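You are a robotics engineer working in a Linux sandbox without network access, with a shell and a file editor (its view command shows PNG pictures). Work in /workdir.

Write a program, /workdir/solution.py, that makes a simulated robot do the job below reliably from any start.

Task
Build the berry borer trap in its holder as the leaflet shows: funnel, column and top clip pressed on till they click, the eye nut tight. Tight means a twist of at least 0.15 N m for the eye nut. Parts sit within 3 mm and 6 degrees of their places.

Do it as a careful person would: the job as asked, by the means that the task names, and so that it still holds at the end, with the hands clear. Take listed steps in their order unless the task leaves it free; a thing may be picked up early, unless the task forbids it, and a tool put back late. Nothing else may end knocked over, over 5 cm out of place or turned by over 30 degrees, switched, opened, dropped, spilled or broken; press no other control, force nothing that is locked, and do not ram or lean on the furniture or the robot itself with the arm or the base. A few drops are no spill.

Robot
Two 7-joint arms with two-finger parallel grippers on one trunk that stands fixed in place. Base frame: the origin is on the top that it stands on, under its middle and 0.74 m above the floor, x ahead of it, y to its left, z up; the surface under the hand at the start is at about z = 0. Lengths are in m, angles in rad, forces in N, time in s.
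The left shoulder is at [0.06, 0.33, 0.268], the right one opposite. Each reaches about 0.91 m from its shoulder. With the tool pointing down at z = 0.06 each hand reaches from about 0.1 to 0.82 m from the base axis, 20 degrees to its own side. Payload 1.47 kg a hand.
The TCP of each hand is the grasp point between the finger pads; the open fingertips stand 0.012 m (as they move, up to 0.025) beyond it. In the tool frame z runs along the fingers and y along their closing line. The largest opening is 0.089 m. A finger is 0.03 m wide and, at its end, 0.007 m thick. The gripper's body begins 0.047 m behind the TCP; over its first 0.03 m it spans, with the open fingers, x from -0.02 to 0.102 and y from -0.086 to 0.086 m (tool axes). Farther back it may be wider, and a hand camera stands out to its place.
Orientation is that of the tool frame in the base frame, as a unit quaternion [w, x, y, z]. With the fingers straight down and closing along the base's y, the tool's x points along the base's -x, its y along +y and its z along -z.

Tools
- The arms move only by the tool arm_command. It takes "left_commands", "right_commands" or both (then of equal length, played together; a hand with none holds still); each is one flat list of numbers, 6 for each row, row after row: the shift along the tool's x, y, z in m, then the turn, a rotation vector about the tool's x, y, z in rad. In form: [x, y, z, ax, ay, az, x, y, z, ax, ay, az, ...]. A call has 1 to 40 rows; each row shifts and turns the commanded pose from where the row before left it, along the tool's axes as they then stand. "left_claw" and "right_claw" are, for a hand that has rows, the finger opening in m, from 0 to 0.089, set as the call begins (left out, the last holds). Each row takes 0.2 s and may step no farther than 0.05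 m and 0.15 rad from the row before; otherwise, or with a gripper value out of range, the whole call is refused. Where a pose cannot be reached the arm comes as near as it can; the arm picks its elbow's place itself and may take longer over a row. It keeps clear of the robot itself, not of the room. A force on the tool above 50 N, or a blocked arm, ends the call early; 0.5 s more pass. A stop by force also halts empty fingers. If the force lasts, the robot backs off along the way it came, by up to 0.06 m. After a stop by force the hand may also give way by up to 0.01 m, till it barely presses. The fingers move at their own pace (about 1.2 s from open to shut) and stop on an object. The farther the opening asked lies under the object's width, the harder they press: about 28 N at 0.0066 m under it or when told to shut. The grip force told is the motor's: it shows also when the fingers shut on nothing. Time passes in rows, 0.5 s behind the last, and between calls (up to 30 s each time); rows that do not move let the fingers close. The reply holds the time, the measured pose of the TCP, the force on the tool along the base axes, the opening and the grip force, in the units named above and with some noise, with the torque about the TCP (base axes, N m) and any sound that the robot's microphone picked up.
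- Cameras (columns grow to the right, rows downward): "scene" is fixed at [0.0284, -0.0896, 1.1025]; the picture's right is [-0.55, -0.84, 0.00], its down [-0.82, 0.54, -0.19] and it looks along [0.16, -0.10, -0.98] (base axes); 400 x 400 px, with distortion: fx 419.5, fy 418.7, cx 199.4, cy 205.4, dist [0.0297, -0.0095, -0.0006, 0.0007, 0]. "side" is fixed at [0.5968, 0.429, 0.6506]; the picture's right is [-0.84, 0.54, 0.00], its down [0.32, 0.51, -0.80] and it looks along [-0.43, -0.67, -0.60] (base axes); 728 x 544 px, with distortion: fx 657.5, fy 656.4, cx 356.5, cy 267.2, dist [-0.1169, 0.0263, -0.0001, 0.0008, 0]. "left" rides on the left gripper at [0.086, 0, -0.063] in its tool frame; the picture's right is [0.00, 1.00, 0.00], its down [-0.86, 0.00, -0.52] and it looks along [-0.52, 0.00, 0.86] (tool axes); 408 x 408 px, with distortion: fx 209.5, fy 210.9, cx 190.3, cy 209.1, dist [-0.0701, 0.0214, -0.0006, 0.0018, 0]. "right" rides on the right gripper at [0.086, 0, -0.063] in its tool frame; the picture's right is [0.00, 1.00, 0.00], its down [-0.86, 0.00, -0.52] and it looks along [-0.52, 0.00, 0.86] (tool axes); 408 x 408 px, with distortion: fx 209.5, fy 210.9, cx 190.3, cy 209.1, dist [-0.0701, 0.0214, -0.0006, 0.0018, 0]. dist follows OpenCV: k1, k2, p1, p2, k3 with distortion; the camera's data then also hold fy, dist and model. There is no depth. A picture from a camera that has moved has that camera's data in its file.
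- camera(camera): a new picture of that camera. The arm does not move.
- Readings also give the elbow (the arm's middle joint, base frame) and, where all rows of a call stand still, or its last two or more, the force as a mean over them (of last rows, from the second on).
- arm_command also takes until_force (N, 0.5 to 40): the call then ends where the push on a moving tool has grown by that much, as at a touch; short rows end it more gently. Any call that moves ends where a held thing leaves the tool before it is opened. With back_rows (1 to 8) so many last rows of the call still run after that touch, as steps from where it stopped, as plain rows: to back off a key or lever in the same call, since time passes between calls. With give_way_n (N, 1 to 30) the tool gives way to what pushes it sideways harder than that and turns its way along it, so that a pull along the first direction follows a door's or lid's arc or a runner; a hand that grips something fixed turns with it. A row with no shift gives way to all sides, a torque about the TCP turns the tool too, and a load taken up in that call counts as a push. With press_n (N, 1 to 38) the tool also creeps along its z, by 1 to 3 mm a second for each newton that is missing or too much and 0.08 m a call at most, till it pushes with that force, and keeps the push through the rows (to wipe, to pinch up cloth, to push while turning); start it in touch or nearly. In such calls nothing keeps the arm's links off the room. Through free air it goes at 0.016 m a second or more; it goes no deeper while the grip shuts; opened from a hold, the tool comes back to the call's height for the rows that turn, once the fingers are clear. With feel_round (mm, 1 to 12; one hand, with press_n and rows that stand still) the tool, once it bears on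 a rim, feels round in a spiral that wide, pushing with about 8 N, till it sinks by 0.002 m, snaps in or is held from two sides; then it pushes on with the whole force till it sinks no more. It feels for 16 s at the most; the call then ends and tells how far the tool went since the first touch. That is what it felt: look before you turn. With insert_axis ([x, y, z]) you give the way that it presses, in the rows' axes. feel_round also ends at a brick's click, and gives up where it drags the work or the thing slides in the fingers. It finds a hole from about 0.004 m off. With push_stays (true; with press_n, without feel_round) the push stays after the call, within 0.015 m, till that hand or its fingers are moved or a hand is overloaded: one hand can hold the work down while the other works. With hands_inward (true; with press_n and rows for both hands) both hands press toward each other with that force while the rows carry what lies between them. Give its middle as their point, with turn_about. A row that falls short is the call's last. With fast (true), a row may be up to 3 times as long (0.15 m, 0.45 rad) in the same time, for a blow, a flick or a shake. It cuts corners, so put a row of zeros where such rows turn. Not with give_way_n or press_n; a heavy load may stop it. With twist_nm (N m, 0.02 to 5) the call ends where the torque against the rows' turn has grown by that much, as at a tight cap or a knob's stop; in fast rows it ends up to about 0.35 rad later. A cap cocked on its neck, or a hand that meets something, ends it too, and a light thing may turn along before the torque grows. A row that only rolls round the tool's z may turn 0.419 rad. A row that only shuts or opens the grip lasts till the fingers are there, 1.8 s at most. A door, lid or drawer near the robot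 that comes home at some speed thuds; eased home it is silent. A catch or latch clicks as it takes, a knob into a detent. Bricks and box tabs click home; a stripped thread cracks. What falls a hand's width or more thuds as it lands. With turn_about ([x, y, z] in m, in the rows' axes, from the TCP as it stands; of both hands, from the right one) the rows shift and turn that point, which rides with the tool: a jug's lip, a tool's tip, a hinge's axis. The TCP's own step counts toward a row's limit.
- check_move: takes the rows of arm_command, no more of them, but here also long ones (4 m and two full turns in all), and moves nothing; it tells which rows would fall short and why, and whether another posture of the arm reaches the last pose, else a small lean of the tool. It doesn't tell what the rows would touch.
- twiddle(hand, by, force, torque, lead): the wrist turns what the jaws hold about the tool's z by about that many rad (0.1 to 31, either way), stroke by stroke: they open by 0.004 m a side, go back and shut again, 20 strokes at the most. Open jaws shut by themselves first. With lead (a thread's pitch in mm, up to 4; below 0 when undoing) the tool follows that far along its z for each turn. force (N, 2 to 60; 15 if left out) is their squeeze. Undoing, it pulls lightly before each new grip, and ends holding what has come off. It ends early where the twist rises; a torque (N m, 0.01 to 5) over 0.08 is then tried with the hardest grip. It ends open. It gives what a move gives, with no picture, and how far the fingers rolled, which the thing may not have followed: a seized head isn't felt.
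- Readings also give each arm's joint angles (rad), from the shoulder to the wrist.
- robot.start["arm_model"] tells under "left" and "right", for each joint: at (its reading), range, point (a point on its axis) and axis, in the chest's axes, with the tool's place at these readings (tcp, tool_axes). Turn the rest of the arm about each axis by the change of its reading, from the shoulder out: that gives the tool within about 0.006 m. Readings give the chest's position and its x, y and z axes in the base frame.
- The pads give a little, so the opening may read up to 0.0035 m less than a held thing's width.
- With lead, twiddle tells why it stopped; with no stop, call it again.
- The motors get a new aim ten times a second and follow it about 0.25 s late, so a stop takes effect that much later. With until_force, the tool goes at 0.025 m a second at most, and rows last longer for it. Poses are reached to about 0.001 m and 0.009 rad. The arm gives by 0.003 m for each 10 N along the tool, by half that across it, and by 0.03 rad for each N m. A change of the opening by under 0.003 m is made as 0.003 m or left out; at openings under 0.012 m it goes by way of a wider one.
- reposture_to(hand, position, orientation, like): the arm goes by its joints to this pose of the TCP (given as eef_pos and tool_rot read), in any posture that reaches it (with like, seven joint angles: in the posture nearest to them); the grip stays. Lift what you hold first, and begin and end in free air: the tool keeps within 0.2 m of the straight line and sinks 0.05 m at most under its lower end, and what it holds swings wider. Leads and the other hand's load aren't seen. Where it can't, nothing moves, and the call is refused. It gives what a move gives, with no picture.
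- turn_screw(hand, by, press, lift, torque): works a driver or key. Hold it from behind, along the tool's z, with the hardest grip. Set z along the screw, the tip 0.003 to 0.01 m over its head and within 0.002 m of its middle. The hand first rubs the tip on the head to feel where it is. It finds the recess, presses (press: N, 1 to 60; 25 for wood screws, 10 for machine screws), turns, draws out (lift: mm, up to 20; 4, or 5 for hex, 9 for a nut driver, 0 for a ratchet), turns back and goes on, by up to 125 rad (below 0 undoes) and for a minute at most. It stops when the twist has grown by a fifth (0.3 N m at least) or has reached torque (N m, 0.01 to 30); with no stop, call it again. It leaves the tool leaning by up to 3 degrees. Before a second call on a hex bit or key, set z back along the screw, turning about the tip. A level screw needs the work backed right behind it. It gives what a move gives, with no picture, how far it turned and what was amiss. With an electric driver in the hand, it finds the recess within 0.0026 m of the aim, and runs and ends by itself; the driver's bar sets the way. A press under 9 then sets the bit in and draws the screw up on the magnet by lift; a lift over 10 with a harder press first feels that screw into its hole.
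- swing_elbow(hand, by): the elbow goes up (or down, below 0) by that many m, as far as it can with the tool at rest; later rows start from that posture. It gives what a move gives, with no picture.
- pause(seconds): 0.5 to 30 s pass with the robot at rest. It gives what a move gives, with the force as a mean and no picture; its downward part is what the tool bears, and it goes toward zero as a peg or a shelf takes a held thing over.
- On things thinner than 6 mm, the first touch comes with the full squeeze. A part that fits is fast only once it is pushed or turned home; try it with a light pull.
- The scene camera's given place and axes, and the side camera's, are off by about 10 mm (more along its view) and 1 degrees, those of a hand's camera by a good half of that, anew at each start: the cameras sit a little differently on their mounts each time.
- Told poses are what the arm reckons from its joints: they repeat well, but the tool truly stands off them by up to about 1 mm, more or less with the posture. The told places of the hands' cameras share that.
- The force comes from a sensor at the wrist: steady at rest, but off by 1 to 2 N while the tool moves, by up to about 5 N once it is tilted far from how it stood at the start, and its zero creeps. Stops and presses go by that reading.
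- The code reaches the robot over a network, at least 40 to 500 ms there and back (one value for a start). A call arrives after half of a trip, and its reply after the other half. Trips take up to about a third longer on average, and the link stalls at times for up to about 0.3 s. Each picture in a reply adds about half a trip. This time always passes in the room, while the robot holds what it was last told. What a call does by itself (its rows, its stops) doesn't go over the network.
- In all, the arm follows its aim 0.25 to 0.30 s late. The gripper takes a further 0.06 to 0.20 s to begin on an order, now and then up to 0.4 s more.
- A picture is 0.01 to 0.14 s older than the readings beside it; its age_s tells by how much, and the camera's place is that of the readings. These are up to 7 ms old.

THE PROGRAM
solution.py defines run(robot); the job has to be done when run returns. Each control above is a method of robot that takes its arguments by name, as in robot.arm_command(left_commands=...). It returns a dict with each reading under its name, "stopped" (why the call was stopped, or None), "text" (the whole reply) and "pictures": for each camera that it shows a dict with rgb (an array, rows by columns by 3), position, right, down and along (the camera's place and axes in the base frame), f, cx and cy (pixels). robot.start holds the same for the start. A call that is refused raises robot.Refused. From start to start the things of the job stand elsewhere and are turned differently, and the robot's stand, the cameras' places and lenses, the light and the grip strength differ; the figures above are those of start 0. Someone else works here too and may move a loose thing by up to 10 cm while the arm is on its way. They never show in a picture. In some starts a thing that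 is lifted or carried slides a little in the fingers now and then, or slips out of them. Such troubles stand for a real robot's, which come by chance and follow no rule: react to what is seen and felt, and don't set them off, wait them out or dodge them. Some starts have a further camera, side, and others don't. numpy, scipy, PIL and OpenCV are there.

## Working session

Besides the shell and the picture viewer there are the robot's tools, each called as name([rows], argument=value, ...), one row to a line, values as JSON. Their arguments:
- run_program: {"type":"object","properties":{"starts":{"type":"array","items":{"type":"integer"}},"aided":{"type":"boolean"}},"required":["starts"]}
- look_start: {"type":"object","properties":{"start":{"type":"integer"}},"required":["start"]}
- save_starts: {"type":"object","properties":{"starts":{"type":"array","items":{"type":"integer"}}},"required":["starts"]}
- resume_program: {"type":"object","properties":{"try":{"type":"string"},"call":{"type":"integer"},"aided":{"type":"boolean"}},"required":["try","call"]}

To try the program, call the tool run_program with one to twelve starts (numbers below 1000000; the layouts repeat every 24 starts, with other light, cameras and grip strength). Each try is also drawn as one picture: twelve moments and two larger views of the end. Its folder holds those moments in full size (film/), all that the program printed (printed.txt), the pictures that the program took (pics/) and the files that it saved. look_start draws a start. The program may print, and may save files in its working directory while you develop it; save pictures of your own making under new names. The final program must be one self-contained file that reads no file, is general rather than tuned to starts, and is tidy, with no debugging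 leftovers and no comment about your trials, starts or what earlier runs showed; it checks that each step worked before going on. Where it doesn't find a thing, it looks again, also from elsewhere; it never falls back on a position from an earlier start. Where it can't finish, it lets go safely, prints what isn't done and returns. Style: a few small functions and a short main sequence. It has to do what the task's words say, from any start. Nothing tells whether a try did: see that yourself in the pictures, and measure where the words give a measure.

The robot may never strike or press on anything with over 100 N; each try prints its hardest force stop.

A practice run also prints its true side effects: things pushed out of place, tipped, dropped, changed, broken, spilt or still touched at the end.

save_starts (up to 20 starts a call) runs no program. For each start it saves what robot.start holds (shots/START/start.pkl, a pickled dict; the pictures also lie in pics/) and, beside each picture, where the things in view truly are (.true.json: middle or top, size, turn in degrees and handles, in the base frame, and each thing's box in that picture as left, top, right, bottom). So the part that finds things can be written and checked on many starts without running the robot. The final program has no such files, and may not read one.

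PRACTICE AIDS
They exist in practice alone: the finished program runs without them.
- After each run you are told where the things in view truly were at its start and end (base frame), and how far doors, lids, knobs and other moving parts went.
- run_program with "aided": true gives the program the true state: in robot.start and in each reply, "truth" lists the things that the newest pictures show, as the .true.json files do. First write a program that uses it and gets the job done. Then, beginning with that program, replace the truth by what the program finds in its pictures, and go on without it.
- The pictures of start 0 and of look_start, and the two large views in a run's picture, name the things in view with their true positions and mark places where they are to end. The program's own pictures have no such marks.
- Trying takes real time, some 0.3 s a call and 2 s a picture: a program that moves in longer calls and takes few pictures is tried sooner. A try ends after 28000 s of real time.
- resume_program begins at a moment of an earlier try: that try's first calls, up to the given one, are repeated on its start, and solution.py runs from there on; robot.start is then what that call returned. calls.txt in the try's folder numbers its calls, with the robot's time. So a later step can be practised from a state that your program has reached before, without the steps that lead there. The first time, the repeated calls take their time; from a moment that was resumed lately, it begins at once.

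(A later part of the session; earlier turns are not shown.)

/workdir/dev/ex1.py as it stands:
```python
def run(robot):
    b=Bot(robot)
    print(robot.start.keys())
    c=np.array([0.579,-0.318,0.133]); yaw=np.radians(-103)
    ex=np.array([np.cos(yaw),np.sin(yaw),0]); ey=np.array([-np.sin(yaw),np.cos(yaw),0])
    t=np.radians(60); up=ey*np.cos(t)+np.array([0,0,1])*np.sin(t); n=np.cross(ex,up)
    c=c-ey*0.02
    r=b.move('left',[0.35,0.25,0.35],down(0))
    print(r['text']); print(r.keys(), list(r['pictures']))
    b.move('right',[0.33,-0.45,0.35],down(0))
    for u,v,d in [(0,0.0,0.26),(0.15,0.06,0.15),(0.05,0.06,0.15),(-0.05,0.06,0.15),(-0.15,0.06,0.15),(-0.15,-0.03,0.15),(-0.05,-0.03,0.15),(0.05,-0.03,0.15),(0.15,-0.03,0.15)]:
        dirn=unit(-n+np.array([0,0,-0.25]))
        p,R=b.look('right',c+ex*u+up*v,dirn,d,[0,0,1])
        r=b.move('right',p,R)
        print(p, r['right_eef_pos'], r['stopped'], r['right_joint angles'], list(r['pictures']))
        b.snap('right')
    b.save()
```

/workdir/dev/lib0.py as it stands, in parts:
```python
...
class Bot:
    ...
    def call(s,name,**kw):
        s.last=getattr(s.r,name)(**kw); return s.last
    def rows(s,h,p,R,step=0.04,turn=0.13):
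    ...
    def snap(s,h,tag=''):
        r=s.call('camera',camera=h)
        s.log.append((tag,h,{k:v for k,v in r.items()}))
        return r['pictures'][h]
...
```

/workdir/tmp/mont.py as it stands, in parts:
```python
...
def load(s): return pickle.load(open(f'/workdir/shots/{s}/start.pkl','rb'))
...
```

run_program(starts=[0], aided=true)

```text
start 0: the program crashed; ended at 8 s after 4 calls; force stops 0; side effects: none; picture: runs/004_start0/film.png
truly, at the start (base frame, m): catch jar middle [0.076, -0.177, 0.031], turned -82.0 degrees; lift strainer middle [0.363, -0.137, 0.039], turned -136.0 degrees; trap vane middle [0.261, -0.43, 0.04], turned -92.0 degrees; trap vane middle [0.297, -0.431, 0.04], turned -92.0 degrees; trap vane middle [0.333, -0.432, 0.04], turned -92.0 degrees; trap vane middle [0.369, -0.434, 0.04], turned -92.0 degrees; lure vial middle [0.215, -0.116, 0.026], turned -127.0 degrees; rain roof middle [0.27, -0.628, 0.016], turned 155.0 degrees; trap funnel middle [0.296, 0.083, 0.038], turned 99.0 degrees; slotted column middle [0.392, -0.321, 0.018], turned 104.0 degrees; top clip middle [0.189, -0.304, 0.029], turned -143.0 degrees; eye nut middle [0.247, -0.065, 0.008], turned 54.0 degrees; leaflet middle [0.579, -0.318, 0.133], turned -103.0 degrees
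truly, at the end (base frame, m): catch jar middle [0.076, -0.177, 0.031], turned -82.0 degrees; lift strainer middle [0.363, -0.137, 0.039], turned -136.0 degrees; trap vane middle [0.261, -0.43, 0.04], turned -92.0 degrees; trap vane middle [0.297, -0.431, 0.04], turned -92.0 degrees; trap vane middle [0.333, -0.432, 0.04], turned -92.0 degrees; trap vane middle [0.369, -0.434, 0.04], turned -92.0 degrees; lure vial middle [0.215, -0.116, 0.026], turned -127.0 degrees; rain roof middle [0.27, -0.628, 0.016], turned 155.0 degrees; trap funnel middle [0.296, 0.083, 0.038], turned 99.0 degrees; slotted column middle [0.392, -0.321, 0.018], turned 104.0 degrees; top clip middle [0.189, -0.304, 0.029], turned -143.0 degrees; eye nut middle [0.247, -0.065, 0.008], turned 54.0 degrees; leaflet middle [0.579, -0.318, 0.133], turned -103.0 degrees
dict_keys(['stopped', 'text', 'clock', 'left_eef_pos', 'left_tool_rot', 'left_force', 'left_wrist_torque', 'left_width', 'left_finger_force', 'left_joint angles', 'left_elbow', 'right_eef_pos', 'right_tool_rot', 'right_force', 'right_wrist_torque', 'right_width', 'right_finger_force', 'right_joint angles', 'right_elbow', 'chest position', 'chest axes', 'truth', 'pictures', 'arm_model'])
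clock: 3.0
left_eef_pos: [0.3503, 0.25, 0.3501]
left_tool_rot: [0.0, -0.002, 1.0, -0.001]
left_force: [0.1, -0.3, 0.2]
left_wrist_torque: [0.04, -0.01, -0.01]
left_width: 0.0888
left_finger_force: 0.0
left_joint angles: [0.576, -0.616, -0.213, 2.225, -0.12, 1.522, -2.73]
left_elbow: [-0.0408, 0.409, 0.5371]
right_eef_pos: [0.1861, -0.7103, 0.3138]
right_tool_rot: [0.0, 0.0, 1.0, 0.0]
right_force: [0.1, 0.1, 0.0]
right_wrist_torque: [0.0, 0.01, 0.0]
right_width: 0.0888
right_finger_force: 0.0
right_joint angles: [-1.628, -0.284, 0.328, 2.07, 0.093, 1.34, 1.808]
right_elbow: [0.079, -0.2968, 0.563]
left joints allow a turn about the tool's z of: [1.745, -6.283]
chest position: [0.0001, -0.0001, 0.2681]
chest axes: [[1.0, 0.0, 0.0], [0.0, 1.0, 0.0], [0.0, 0.0, 1.0]]
dict_keys(['stopped', 'text', 'clock', 'left_eef_pos', 'left_tool_rot', 'left_force', 'left_wrist_torque', 'left_width', 'left_finger_force', 'left_joint angles', 'left_elbow', 'right_eef_pos', 'right_tool_rot', 'right_force', 'right_wrist_torque', 'right_width', 'right_finger_force', 'right_joint angles', 'right_elbow', "left joints allow a turn about the tool's z of", 'chest position', 'chest axes', 'truth', 'pictures']) []
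[ 0.46665836 -0.29206389  0.2698261 ] [0.4659, -0.292, 0.2707] None [-1.237, -1.093, 0.993, 2.367, 0.96, 1.293, 2.738] []
Traceback (most recent call last):
  File "solution.py", line 63, in run
    r=b.move('right',p,R)
  File "solution.py", line 31, in move
    rows=s.rows(h,np.array(p,float),R,step,turn)
  File "solution.py", line 21, in rows
    p0,R0=s.pose(h)
          ~~~~~~^^^
  File "solution.py", line 17, in pose
    def pose(s,h): return np.array(s.last[h+'_eef_pos']),qmat(s.last[h+'_tool_rot'])
                                   ~~~~~~^^^^^^^^^^^^^^
KeyError: 'right_eef_pos'
```

```bash
cd /workdir; python3 - <<'E'
s=open('dev/lib0.py').read()
s=s.replace("s.last=getattr(s.r,name)(**kw); return s.last","r=getattr(s.r,name)(**kw); s.last={**s.last,**r}; return s.last")
s=s.replace("s.log.append((tag,h,{k:v for k,v in r.items()}))","s.log.append((tag,h,dict(r)))")
open('dev/lib0.py','w').write(s)
E
cat dev/lib0.py dev/ex1.py > solution.py; ls -R runs/004_start0; cat runs/004_start0/calls.txt
```

```text
runs/004_start0:
calls.txt
film
film.png
pics
printed.txt
solution.py

runs/004_start0/film:
00_0s.png
01_0s.png
02_0s.png
03_5s.png
04_5s.png
05_5s.png
06_5s.png
07_5s.png
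08_5s.png
09_8s.png
10_8s.png
11_8s.png

runs/004_start0/pics:
000_left.json
000_left.png
000_right.json
000_right.png
000_scene.json
000_scene.png
000_side.json
000_side.png
005_right.json
005_right.png
1 3.0 s arm_command
2 5.5 s arm_command
3 7.5 s arm_command
4 7.5 s camera
```

run_program(starts=[0], aided=true)

```text
start 0: the program ran to its end; ended at 20 s after 20 calls; force stops 0; side effects: none; picture: runs/005_start0/film.png
truly, at the start (base frame, m): catch jar middle [0.076, -0.177, 0.031], turned -82.0 degrees; lift strainer middle [0.363, -0.137, 0.039], turned -136.0 degrees; trap vane middle [0.261, -0.43, 0.04], turned -92.0 degrees; trap vane middle [0.297, -0.431, 0.04], turned -92.0 degrees; trap vane middle [0.333, -0.432, 0.04], turned -92.0 degrees; trap vane middle [0.369, -0.434, 0.04], turned -92.0 degrees; lure vial middle [0.215, -0.116, 0.026], turned -127.0 degrees; rain roof middle [0.27, -0.628, 0.016], turned 155.0 degrees; trap funnel middle [0.296, 0.083, 0.038], turned 99.0 degrees; slotted column middle [0.392, -0.321, 0.018], turned 104.0 degrees; top clip middle [0.189, -0.304, 0.029], turned -143.0 degrees; eye nut middle [0.247, -0.065, 0.008], turned 54.0 degrees; leaflet middle [0.579, -0.318, 0.133], turned -103.0 degrees
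truly, at the end (base frame, m): catch jar middle [0.076, -0.177, 0.031], turned -82.0 degrees; lift strainer middle [0.363, -0.137, 0.039], turned -136.0 degrees; trap vane middle [0.261, -0.43, 0.04], turned -92.0 degrees; trap vane middle [0.297, -0.431, 0.04], turned -92.0 degrees; trap vane middle [0.333, -0.432, 0.04], turned -92.0 degrees; trap vane middle [0.369, -0.434, 0.04], turned -92.0 degrees; lure vial middle [0.215, -0.116, 0.026], turned -127.0 degrees; rain roof middle [0.27, -0.628, 0.016], turned 155.0 degrees; trap funnel middle [0.296, 0.083, 0.038], turned 99.0 degrees; slotted column middle [0.392, -0.321, 0.018], turned 104.0 degrees; top clip middle [0.189, -0.304, 0.029], turned -143.0 degrees; eye nut middle [0.247, -0.065, 0.008], turned 54.0 degrees; leaflet middle [0.579, -0.318, 0.133], turned -103.0 degrees
ght_force', 'right_wrist_torque', 'right_width', 'right_finger_force', 'right_joint angles', 'right_elbow', 'chest position', 'chest axes', 'truth', 'pictures', 'arm_model'])
clock: 3.0
left_eef_pos: [0.3503, 0.25, 0.3501]
left_tool_rot: [0.0, -0.002, 1.0, -0.001]
left_force: [0.1, -0.3, 0.2]
left_wrist_torque: [0.04, -0.01, -0.01]
left_width: 0.0888
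left_finger_force: 0.0
left_joint angles: [0.576, -0.616, -0.213, 2.225, -0.12, 1.522, -2.73]
left_elbow: [-0.0408, 0.409, 0.5371]
right_eef_pos: [0.1861, -0.7103, 0.3138]
right_tool_rot: [0.0, 0.0, 1.0, 0.0]
right_force: [0.1, 0.1, 0.0]
right_wrist_torque: [0.0, 0.01, 0.0]
right_width: 0.0888
right_finger_force: 0.0
right_joint angles: [-1.628, -0.284, 0.328, 2.07, 0.093, 1.34, 1.808]
right_elbow: [0.079, -0.2968, 0.563]
left joints allow a turn about the tool's z of: [1.745, -6.283]
chest position: [0.0001, -0.0001, 0.2681]
chest axes: [[1.0, 0.0, 0.0], [0.0, 1.0, 0.0], [0.0, 0.0, 1.0]]
dict_keys(['stopped', 'text', 'clock', 'left_eef_pos', 'left_tool_rot', 'left_force', 'left_wrist_torque', 'left_width', 'left_finger_force', 'left_joint angles', 'left_elbow', 'right_eef_pos', 'right_tool_rot', 'right_force', 'right_wrist_torque', 'right_width', 'right_finger_force', 'right_joint angles', 'right_elbow', 'chest position', 'chest axes', 'truth', 'pictures', 'arm_model', "left joints allow a turn about the tool's z of"]) []
[ 0.46665836 -0.29206389  0.2698261 ] [0.4659, -0.292, 0.2707] None [-1.237, -1.093, 0.993, 2.367, 0.96, 1.293, 2.738] []
[ 0.54316781 -0.4636731   0.24977572] [0.5433, -0.4647, 0.2498] None [-1.833, -0.737, 1.295, 2.142, 0.934, 1.072, 2.45] []
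[ 0.56566291 -0.3662361   0.24977572] [0.5655, -0.3658, 0.2496] None [-1.672, -0.846, 1.307, 2.115, 0.972, 1.11, 2.648] []
[ 0.58815802 -0.26879909  0.24977572] [0.5881, -0.2689, 0.2503] None [-1.6, -0.906, 1.375, 2.007, 0.984, 1.15, 2.859] []
[ 0.61065312 -0.17136208  0.24977572] [0.6108, -0.1707, 0.249] None [-1.602, -0.984, 1.464, 1.822, 0.998, 1.204, 3.061] []
[ 0.56680647 -0.16123929  0.17183343] [0.5666, -0.1622, 0.1727] None [-1.433, -1.044, 1.518, 2.077, 1.117, 1.051, 3.021] []
[ 0.54431136 -0.25867629  0.17183343] [0.5449, -0.2573, 0.1717] None [-1.454, -0.983, 1.436, 2.251, 1.131, 1.014, 2.801] []
[ 0.52181626 -0.3561133   0.17183343] [0.5216, -0.3563, 0.1713] None [-1.541, -0.902, 1.363, 2.374, 1.148, 0.963, 2.541] []
[ 0.49932115 -0.45355031  0.17183343] [0.4991, -0.4536, 0.1725] None [-1.726, -0.799, 1.332, 2.398, 1.114, 0.932, 2.313] []
```

```bash
cd /workdir; ls runs/005_start0 runs/005_start0/pics; cat > tmp/m.py <<'E'
import sys,cv2,numpy as np,glob
# usage: m.py out cols scale rot files...
out,cols,scale,rot=sys.argv[1],int(sys.argv[2]),float(sys.argv[3]),int(sys.argv[4])
ims=[]
for f in sys.argv[5:]:
    im=cv2.imread(f)
    if rot: im=im[::-1,::-1]
    im=cv2.resize(im,None,fx=scale,fy=scale,interpolation=cv2.INTER_CUBIC)
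    cv2.putText(im,f.split('/')[-1][:-4],(5,20),0,0.6,(0,255,255),2)
    ims.append(im)
H=max(i.shape[0] for i in ims); W=max(i.shape[1] for i in ims)
ims=[cv2.copyMakeBorder(i,0,H-i.shape[0],0,W-i.shape[1],0) for i in ims]
while len(ims)%cols: ims.append(np.zeros_like(ims[0]))
cv2.imwrite(out,np.vstack([np.hstack(ims[i:i+cols]) for i in range(0,len(ims),cols)]))
E
F=$(ls runs/005_start0/pics/*right.png | tail -9); python3 tmp/m.py tmp/a.png 1 3 1 $(echo $F | cut -d' ' -f1);  python3 tmp/m.py tmp/b.png 2 2 1 $(echo $F | cut -d' ' -f2-5); python3 tmp/m.py tmp/c.png 2 2 1 $(echo $F | cut -d' ' -f6-9)
```

```text
runs/005_start0:
calls.txt
film
film.png
log.pkl
pics
printed.txt
solution.py

runs/005_start0/pics:
000_left.json
000_left.png
000_right.json
000_right.png
000_scene.json
000_scene.png
000_side.json
000_side.png
005_right.json
005_right.png
007_right.json
007_right.png
010_right.json
010_right.png
012_right.json
012_right.png
014_right.json
014_right.png
016_right.json
016_right.png
019_right.json
019_right.png
021_right.json
021_right.png
023_right.json
023_right.png
```

View /workdir/tmp/a.png

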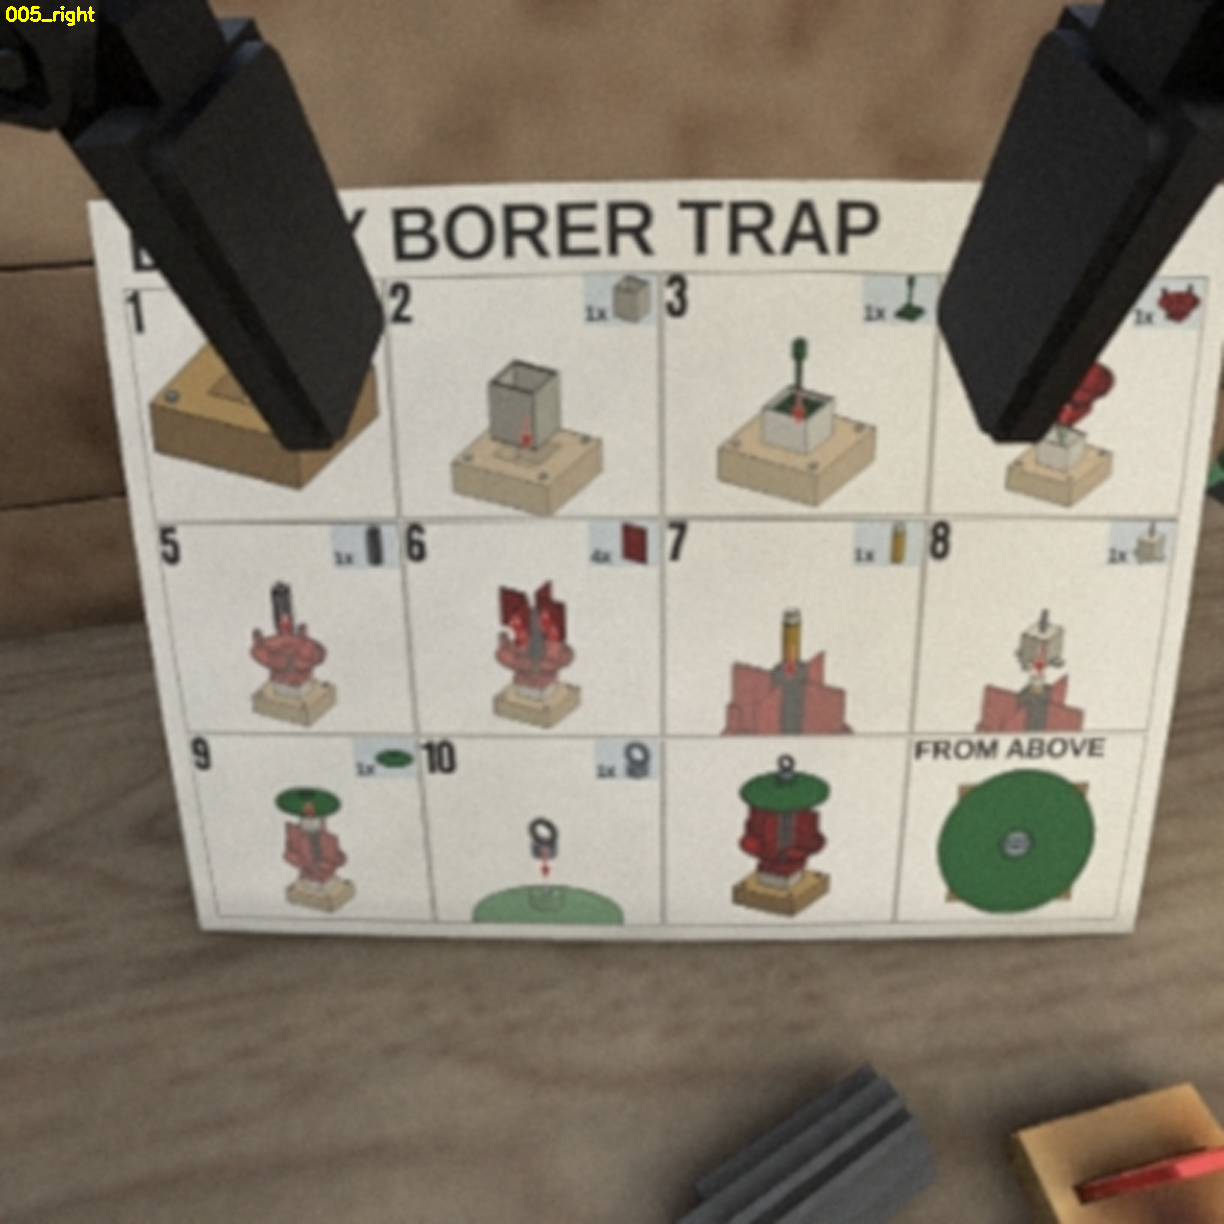

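View /workdir/tmp/b.png

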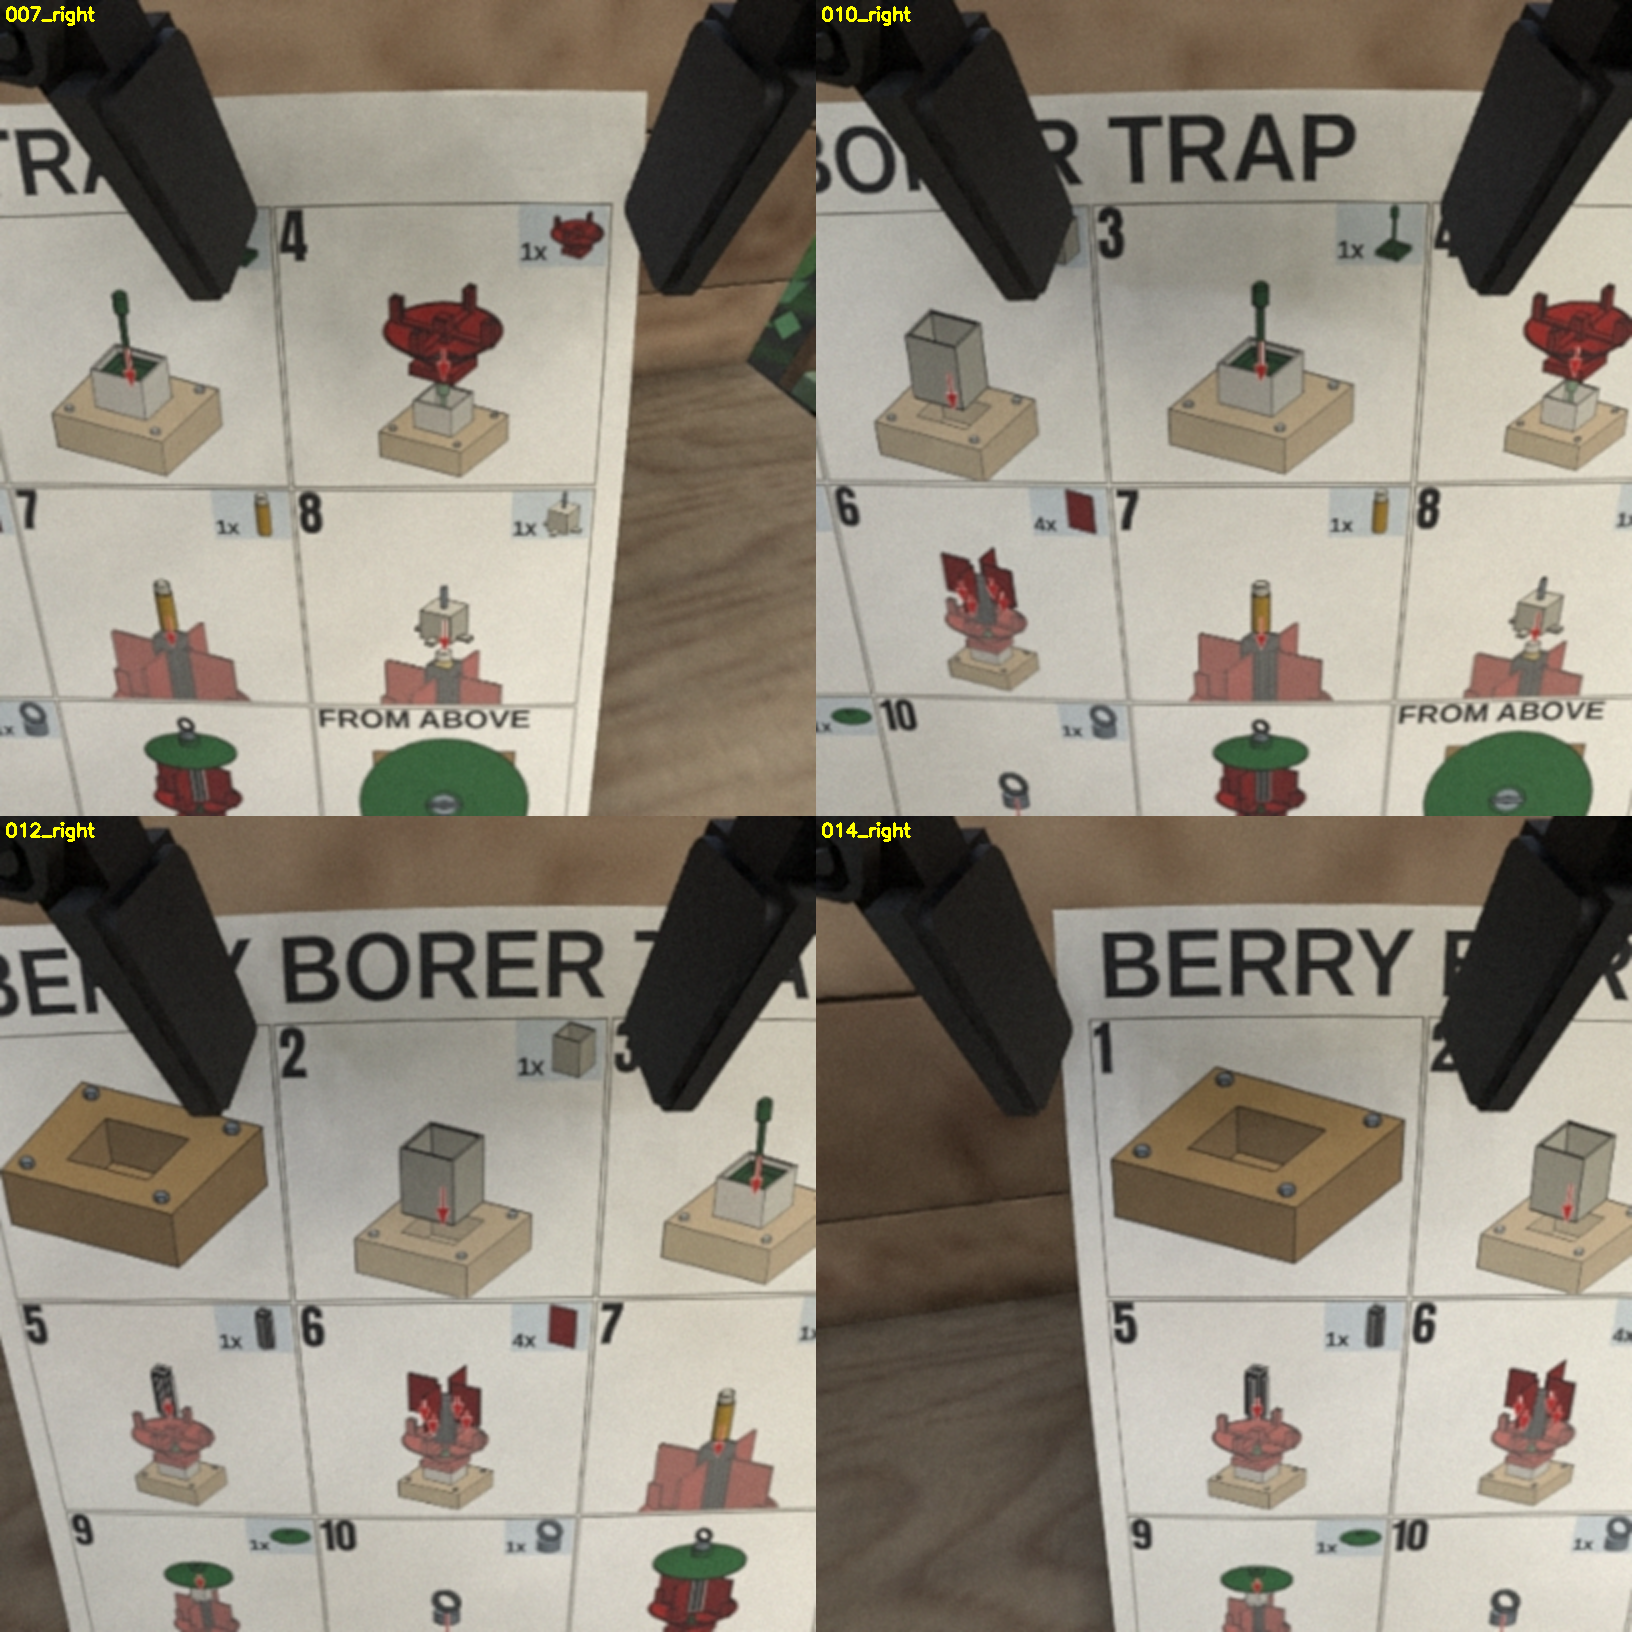

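View /workdir/tmp/c.png

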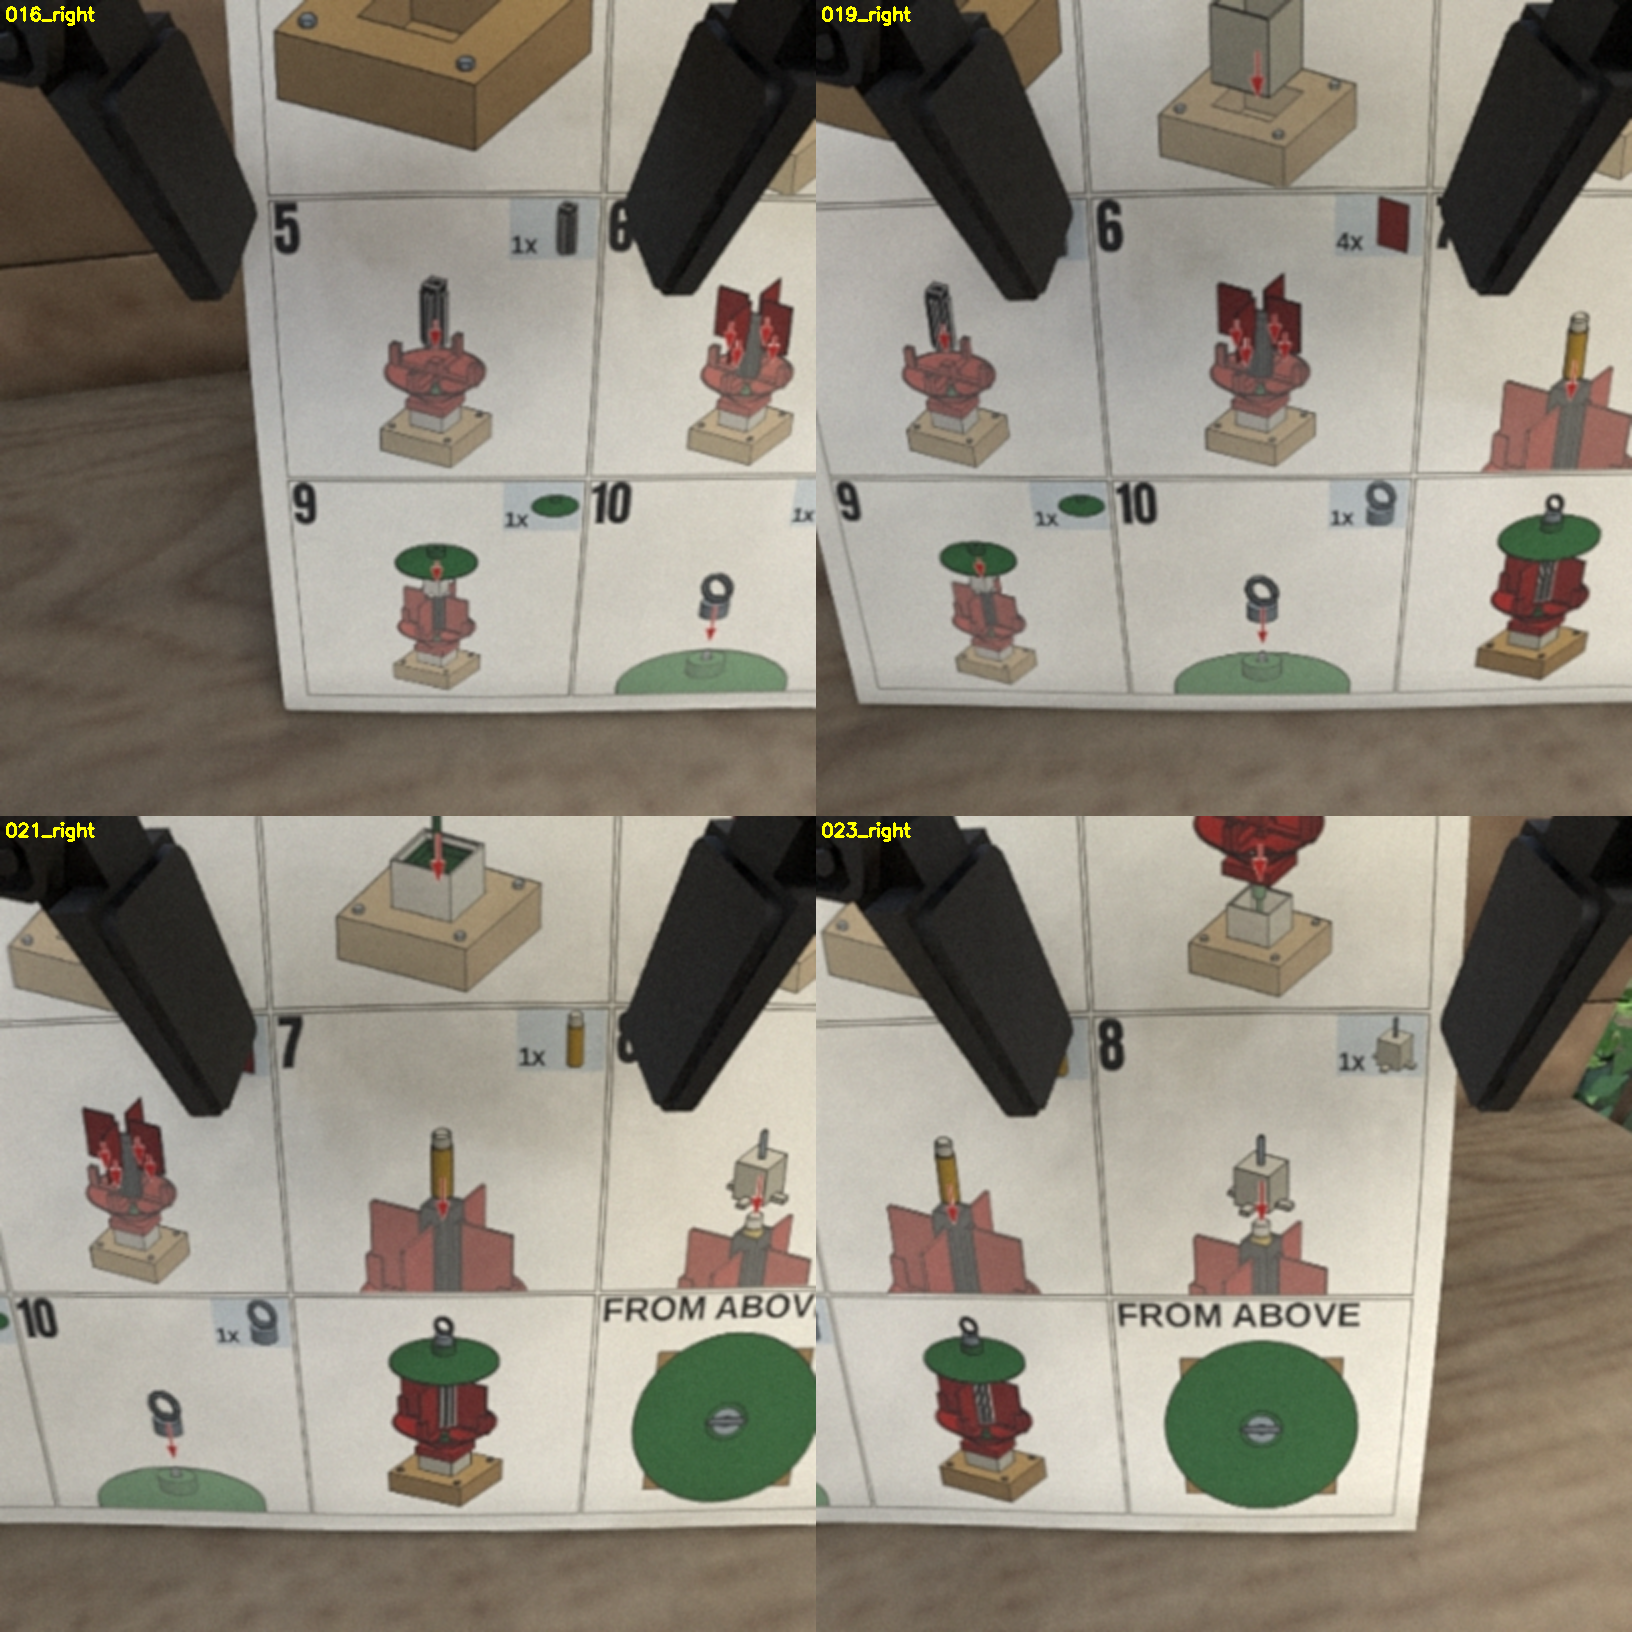

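View /workdir/runs/005_start0/film.png

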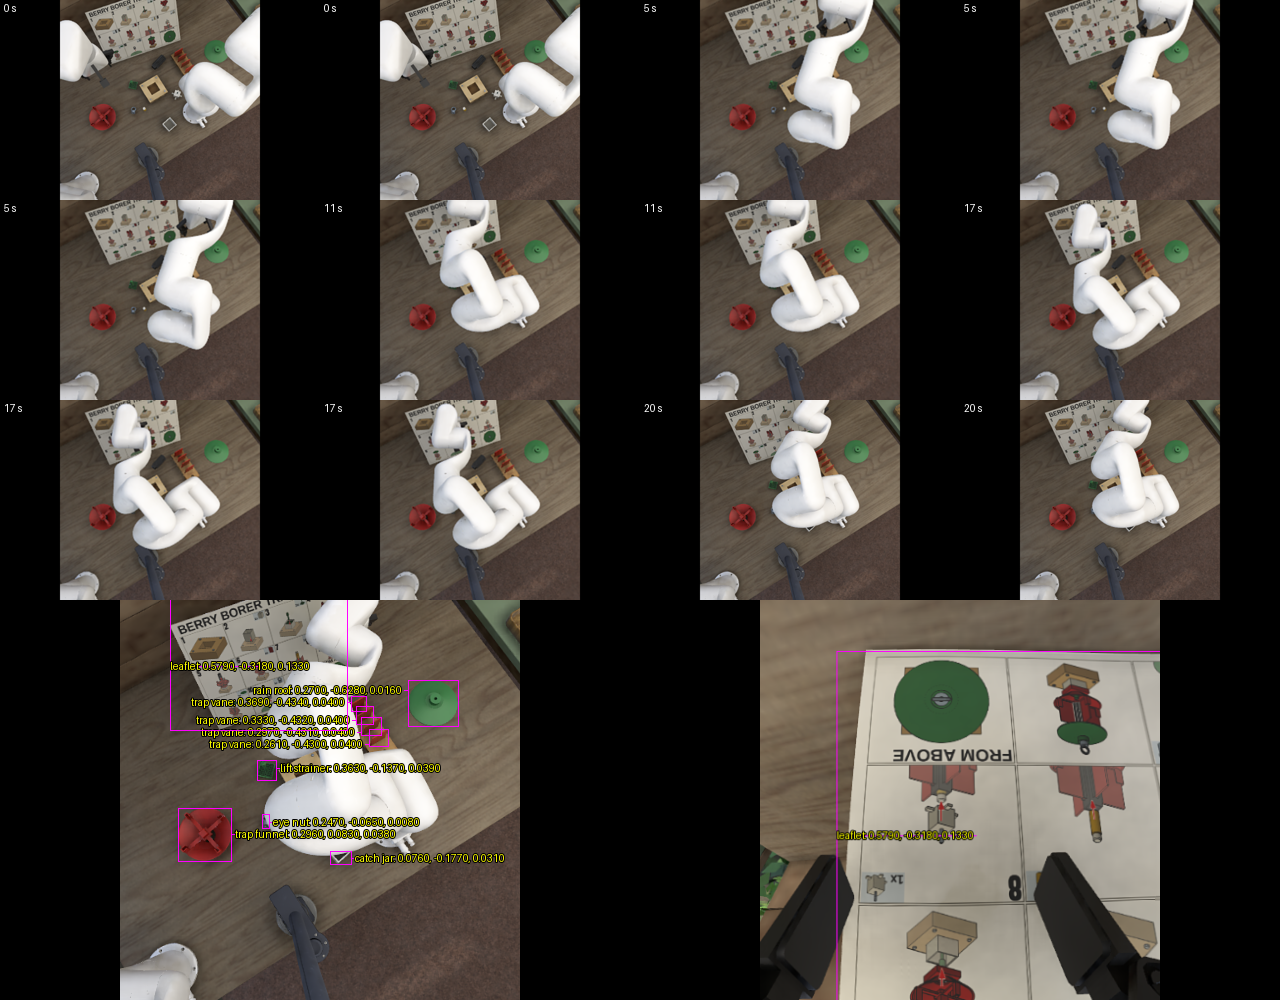

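```bash
cd /workdir; python3 tmp/m.py tmp/a.png 3 0.8 0 $(for s in 1 2 3 8 10 12 19 21 22; do echo shots/$s/pics/000_side.png; done); python3 -c "
import pickle
L=pickle.load(open('runs/005_start0/log.pkl','rb'))
r=L[0][2]; print(r.keys()); print(r['text']); print(r['truth']); print({k:v for k,v in r['pictures']['right'].items() if k!='rgb'})
"
```

```text
dict_keys(['stopped', 'text', 'clock', 'left_eef_pos', 'left_tool_rot', 'left_force', 'left_wrist_torque', 'left_width', 'left_finger_force', 'left_joint angles', 'left_elbow', 'right_eef_pos', 'right_tool_rot', 'right_force', 'right_wrist_torque', 'right_width', 'right_finger_force', 'right_joint angles', 'right_elbow', 'chest position', 'chest axes', 'truth', 'pictures', 'arm_model', "left joints allow a turn about the tool's z of", "right joints allow a turn about the tool's z of", 'taken'])
taken
[{'name': 'catch jar', 'centre': [0.076, -0.177, 0.031], 'size': [0.05, 0.05, 0.062], 'yaw': -82.0, 'tilt': 0, 'foot_top_z': [0.0, 0.062]}, {'name': 'lift strainer', 'centre': [0.363, -0.137, 0.039], 'size': [0.042, 0.042, 0.078], 'yaw': -136.0, 'tilt': 0, 'foot_top_z': [0.0, 0.078]}, {'name': 'trap vane', 'centre': [0.261, -0.43, 0.04], 'size': [0.049, 0.003, 0.072], 'yaw': -92.0, 'tilt': 0, 'foot_top_z': [0.004, 0.076]}, {'name': 'trap vane', 'centre': [0.297, -0.431, 0.04], 'size': [0.049, 0.003, 0.072], 'yaw': -92.0, 'tilt': 0, 'foot_top_z': [0.004, 0.076]}, {'name': 'trap vane', 'centre': [0.333, -0.432, 0.04], 'size': [0.049, 0.003, 0.072], 'yaw': -92.0, 'tilt': 0, 'foot_top_z': [0.004, 0.076]}, {'name': 'trap vane', 'centre': [0.369, -0.434, 0.04], 'size': [0.049, 0.003, 0.072], 'yaw': -92.0, 'tilt': 0, 'foot_top_z': [0.004, 0.076]}, {'name': 'lure vial', 'centre': [0.215, -0.116, 0.026], 'size': [0.016, 0.016, 0.052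], 'yaw': -127.0, 'tilt': 0, 'foot_top_z': [0.0, 0.052]}, {'name': 'rain roof', 'centre': [0.27, -0.628, 0.016], 'size': [0.136, 0.136, 0.031], 'yaw': 155.0, 'tilt': 0, 'foot_top_z': [0.0, 0.031]}, {'name': 'trap funnel', 'centre': [0.296, 0.083, 0.038], 'size': [0.134, 0.134, 0.076], 'yaw': 99.0, 'tilt': 0, 'foot_top_z': [0.0, 0.076]}, {'name': 'slotted column', 'centre': [0.392, -0.321, 0.018], 'size': [0.036, 0.036, 0.085], 'yaw': 104.0, 'tilt': 90, 'foot_top_z': [0.0, 0.036]}, {'name': 'top clip', 'centre': [0.189, -0.304, 0.029], 'size': [0.056, 0.056, 0.057], 'yaw': -143.0, 'tilt': 0, 'foot_top_z': [0.0, 0.057]}, {'name': 'eye nut', 'centre': [0.247, -0.065, 0.008], 'size': [0.03, 0.022, 0.038], 'yaw': 54.0, 'tilt': 110, 'foot_top_z': [-0.009, 0.025]}, {'name': 'leaflet', 'centre': [0.579, -0.318, 0.133], 'size': [0.42, 0.193, 0.265], 'yaw': -103.0, 'tilt': 0, 'foot_top_z': [0.0, 0.265]}]
{'position': array([ 0.367 , -0.2702,  0.3031]), 'right': array([ 2.210e-01,  9.753e-01, -5.000e-04]), 'down': array([ 0.6388, -0.1444,  0.7556]), 'along': array([ 0.7369, -0.1673, -0.655 ]), 'f': 209.5, 'cx': 190.3, 'cy': 209.1, 'fy': 210.9, 'dist': array([-0.0701,  0.0214, -0.0006,  0.0018,  0.    ]), 'model': 'radial', 'age_s': 0.035}
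```

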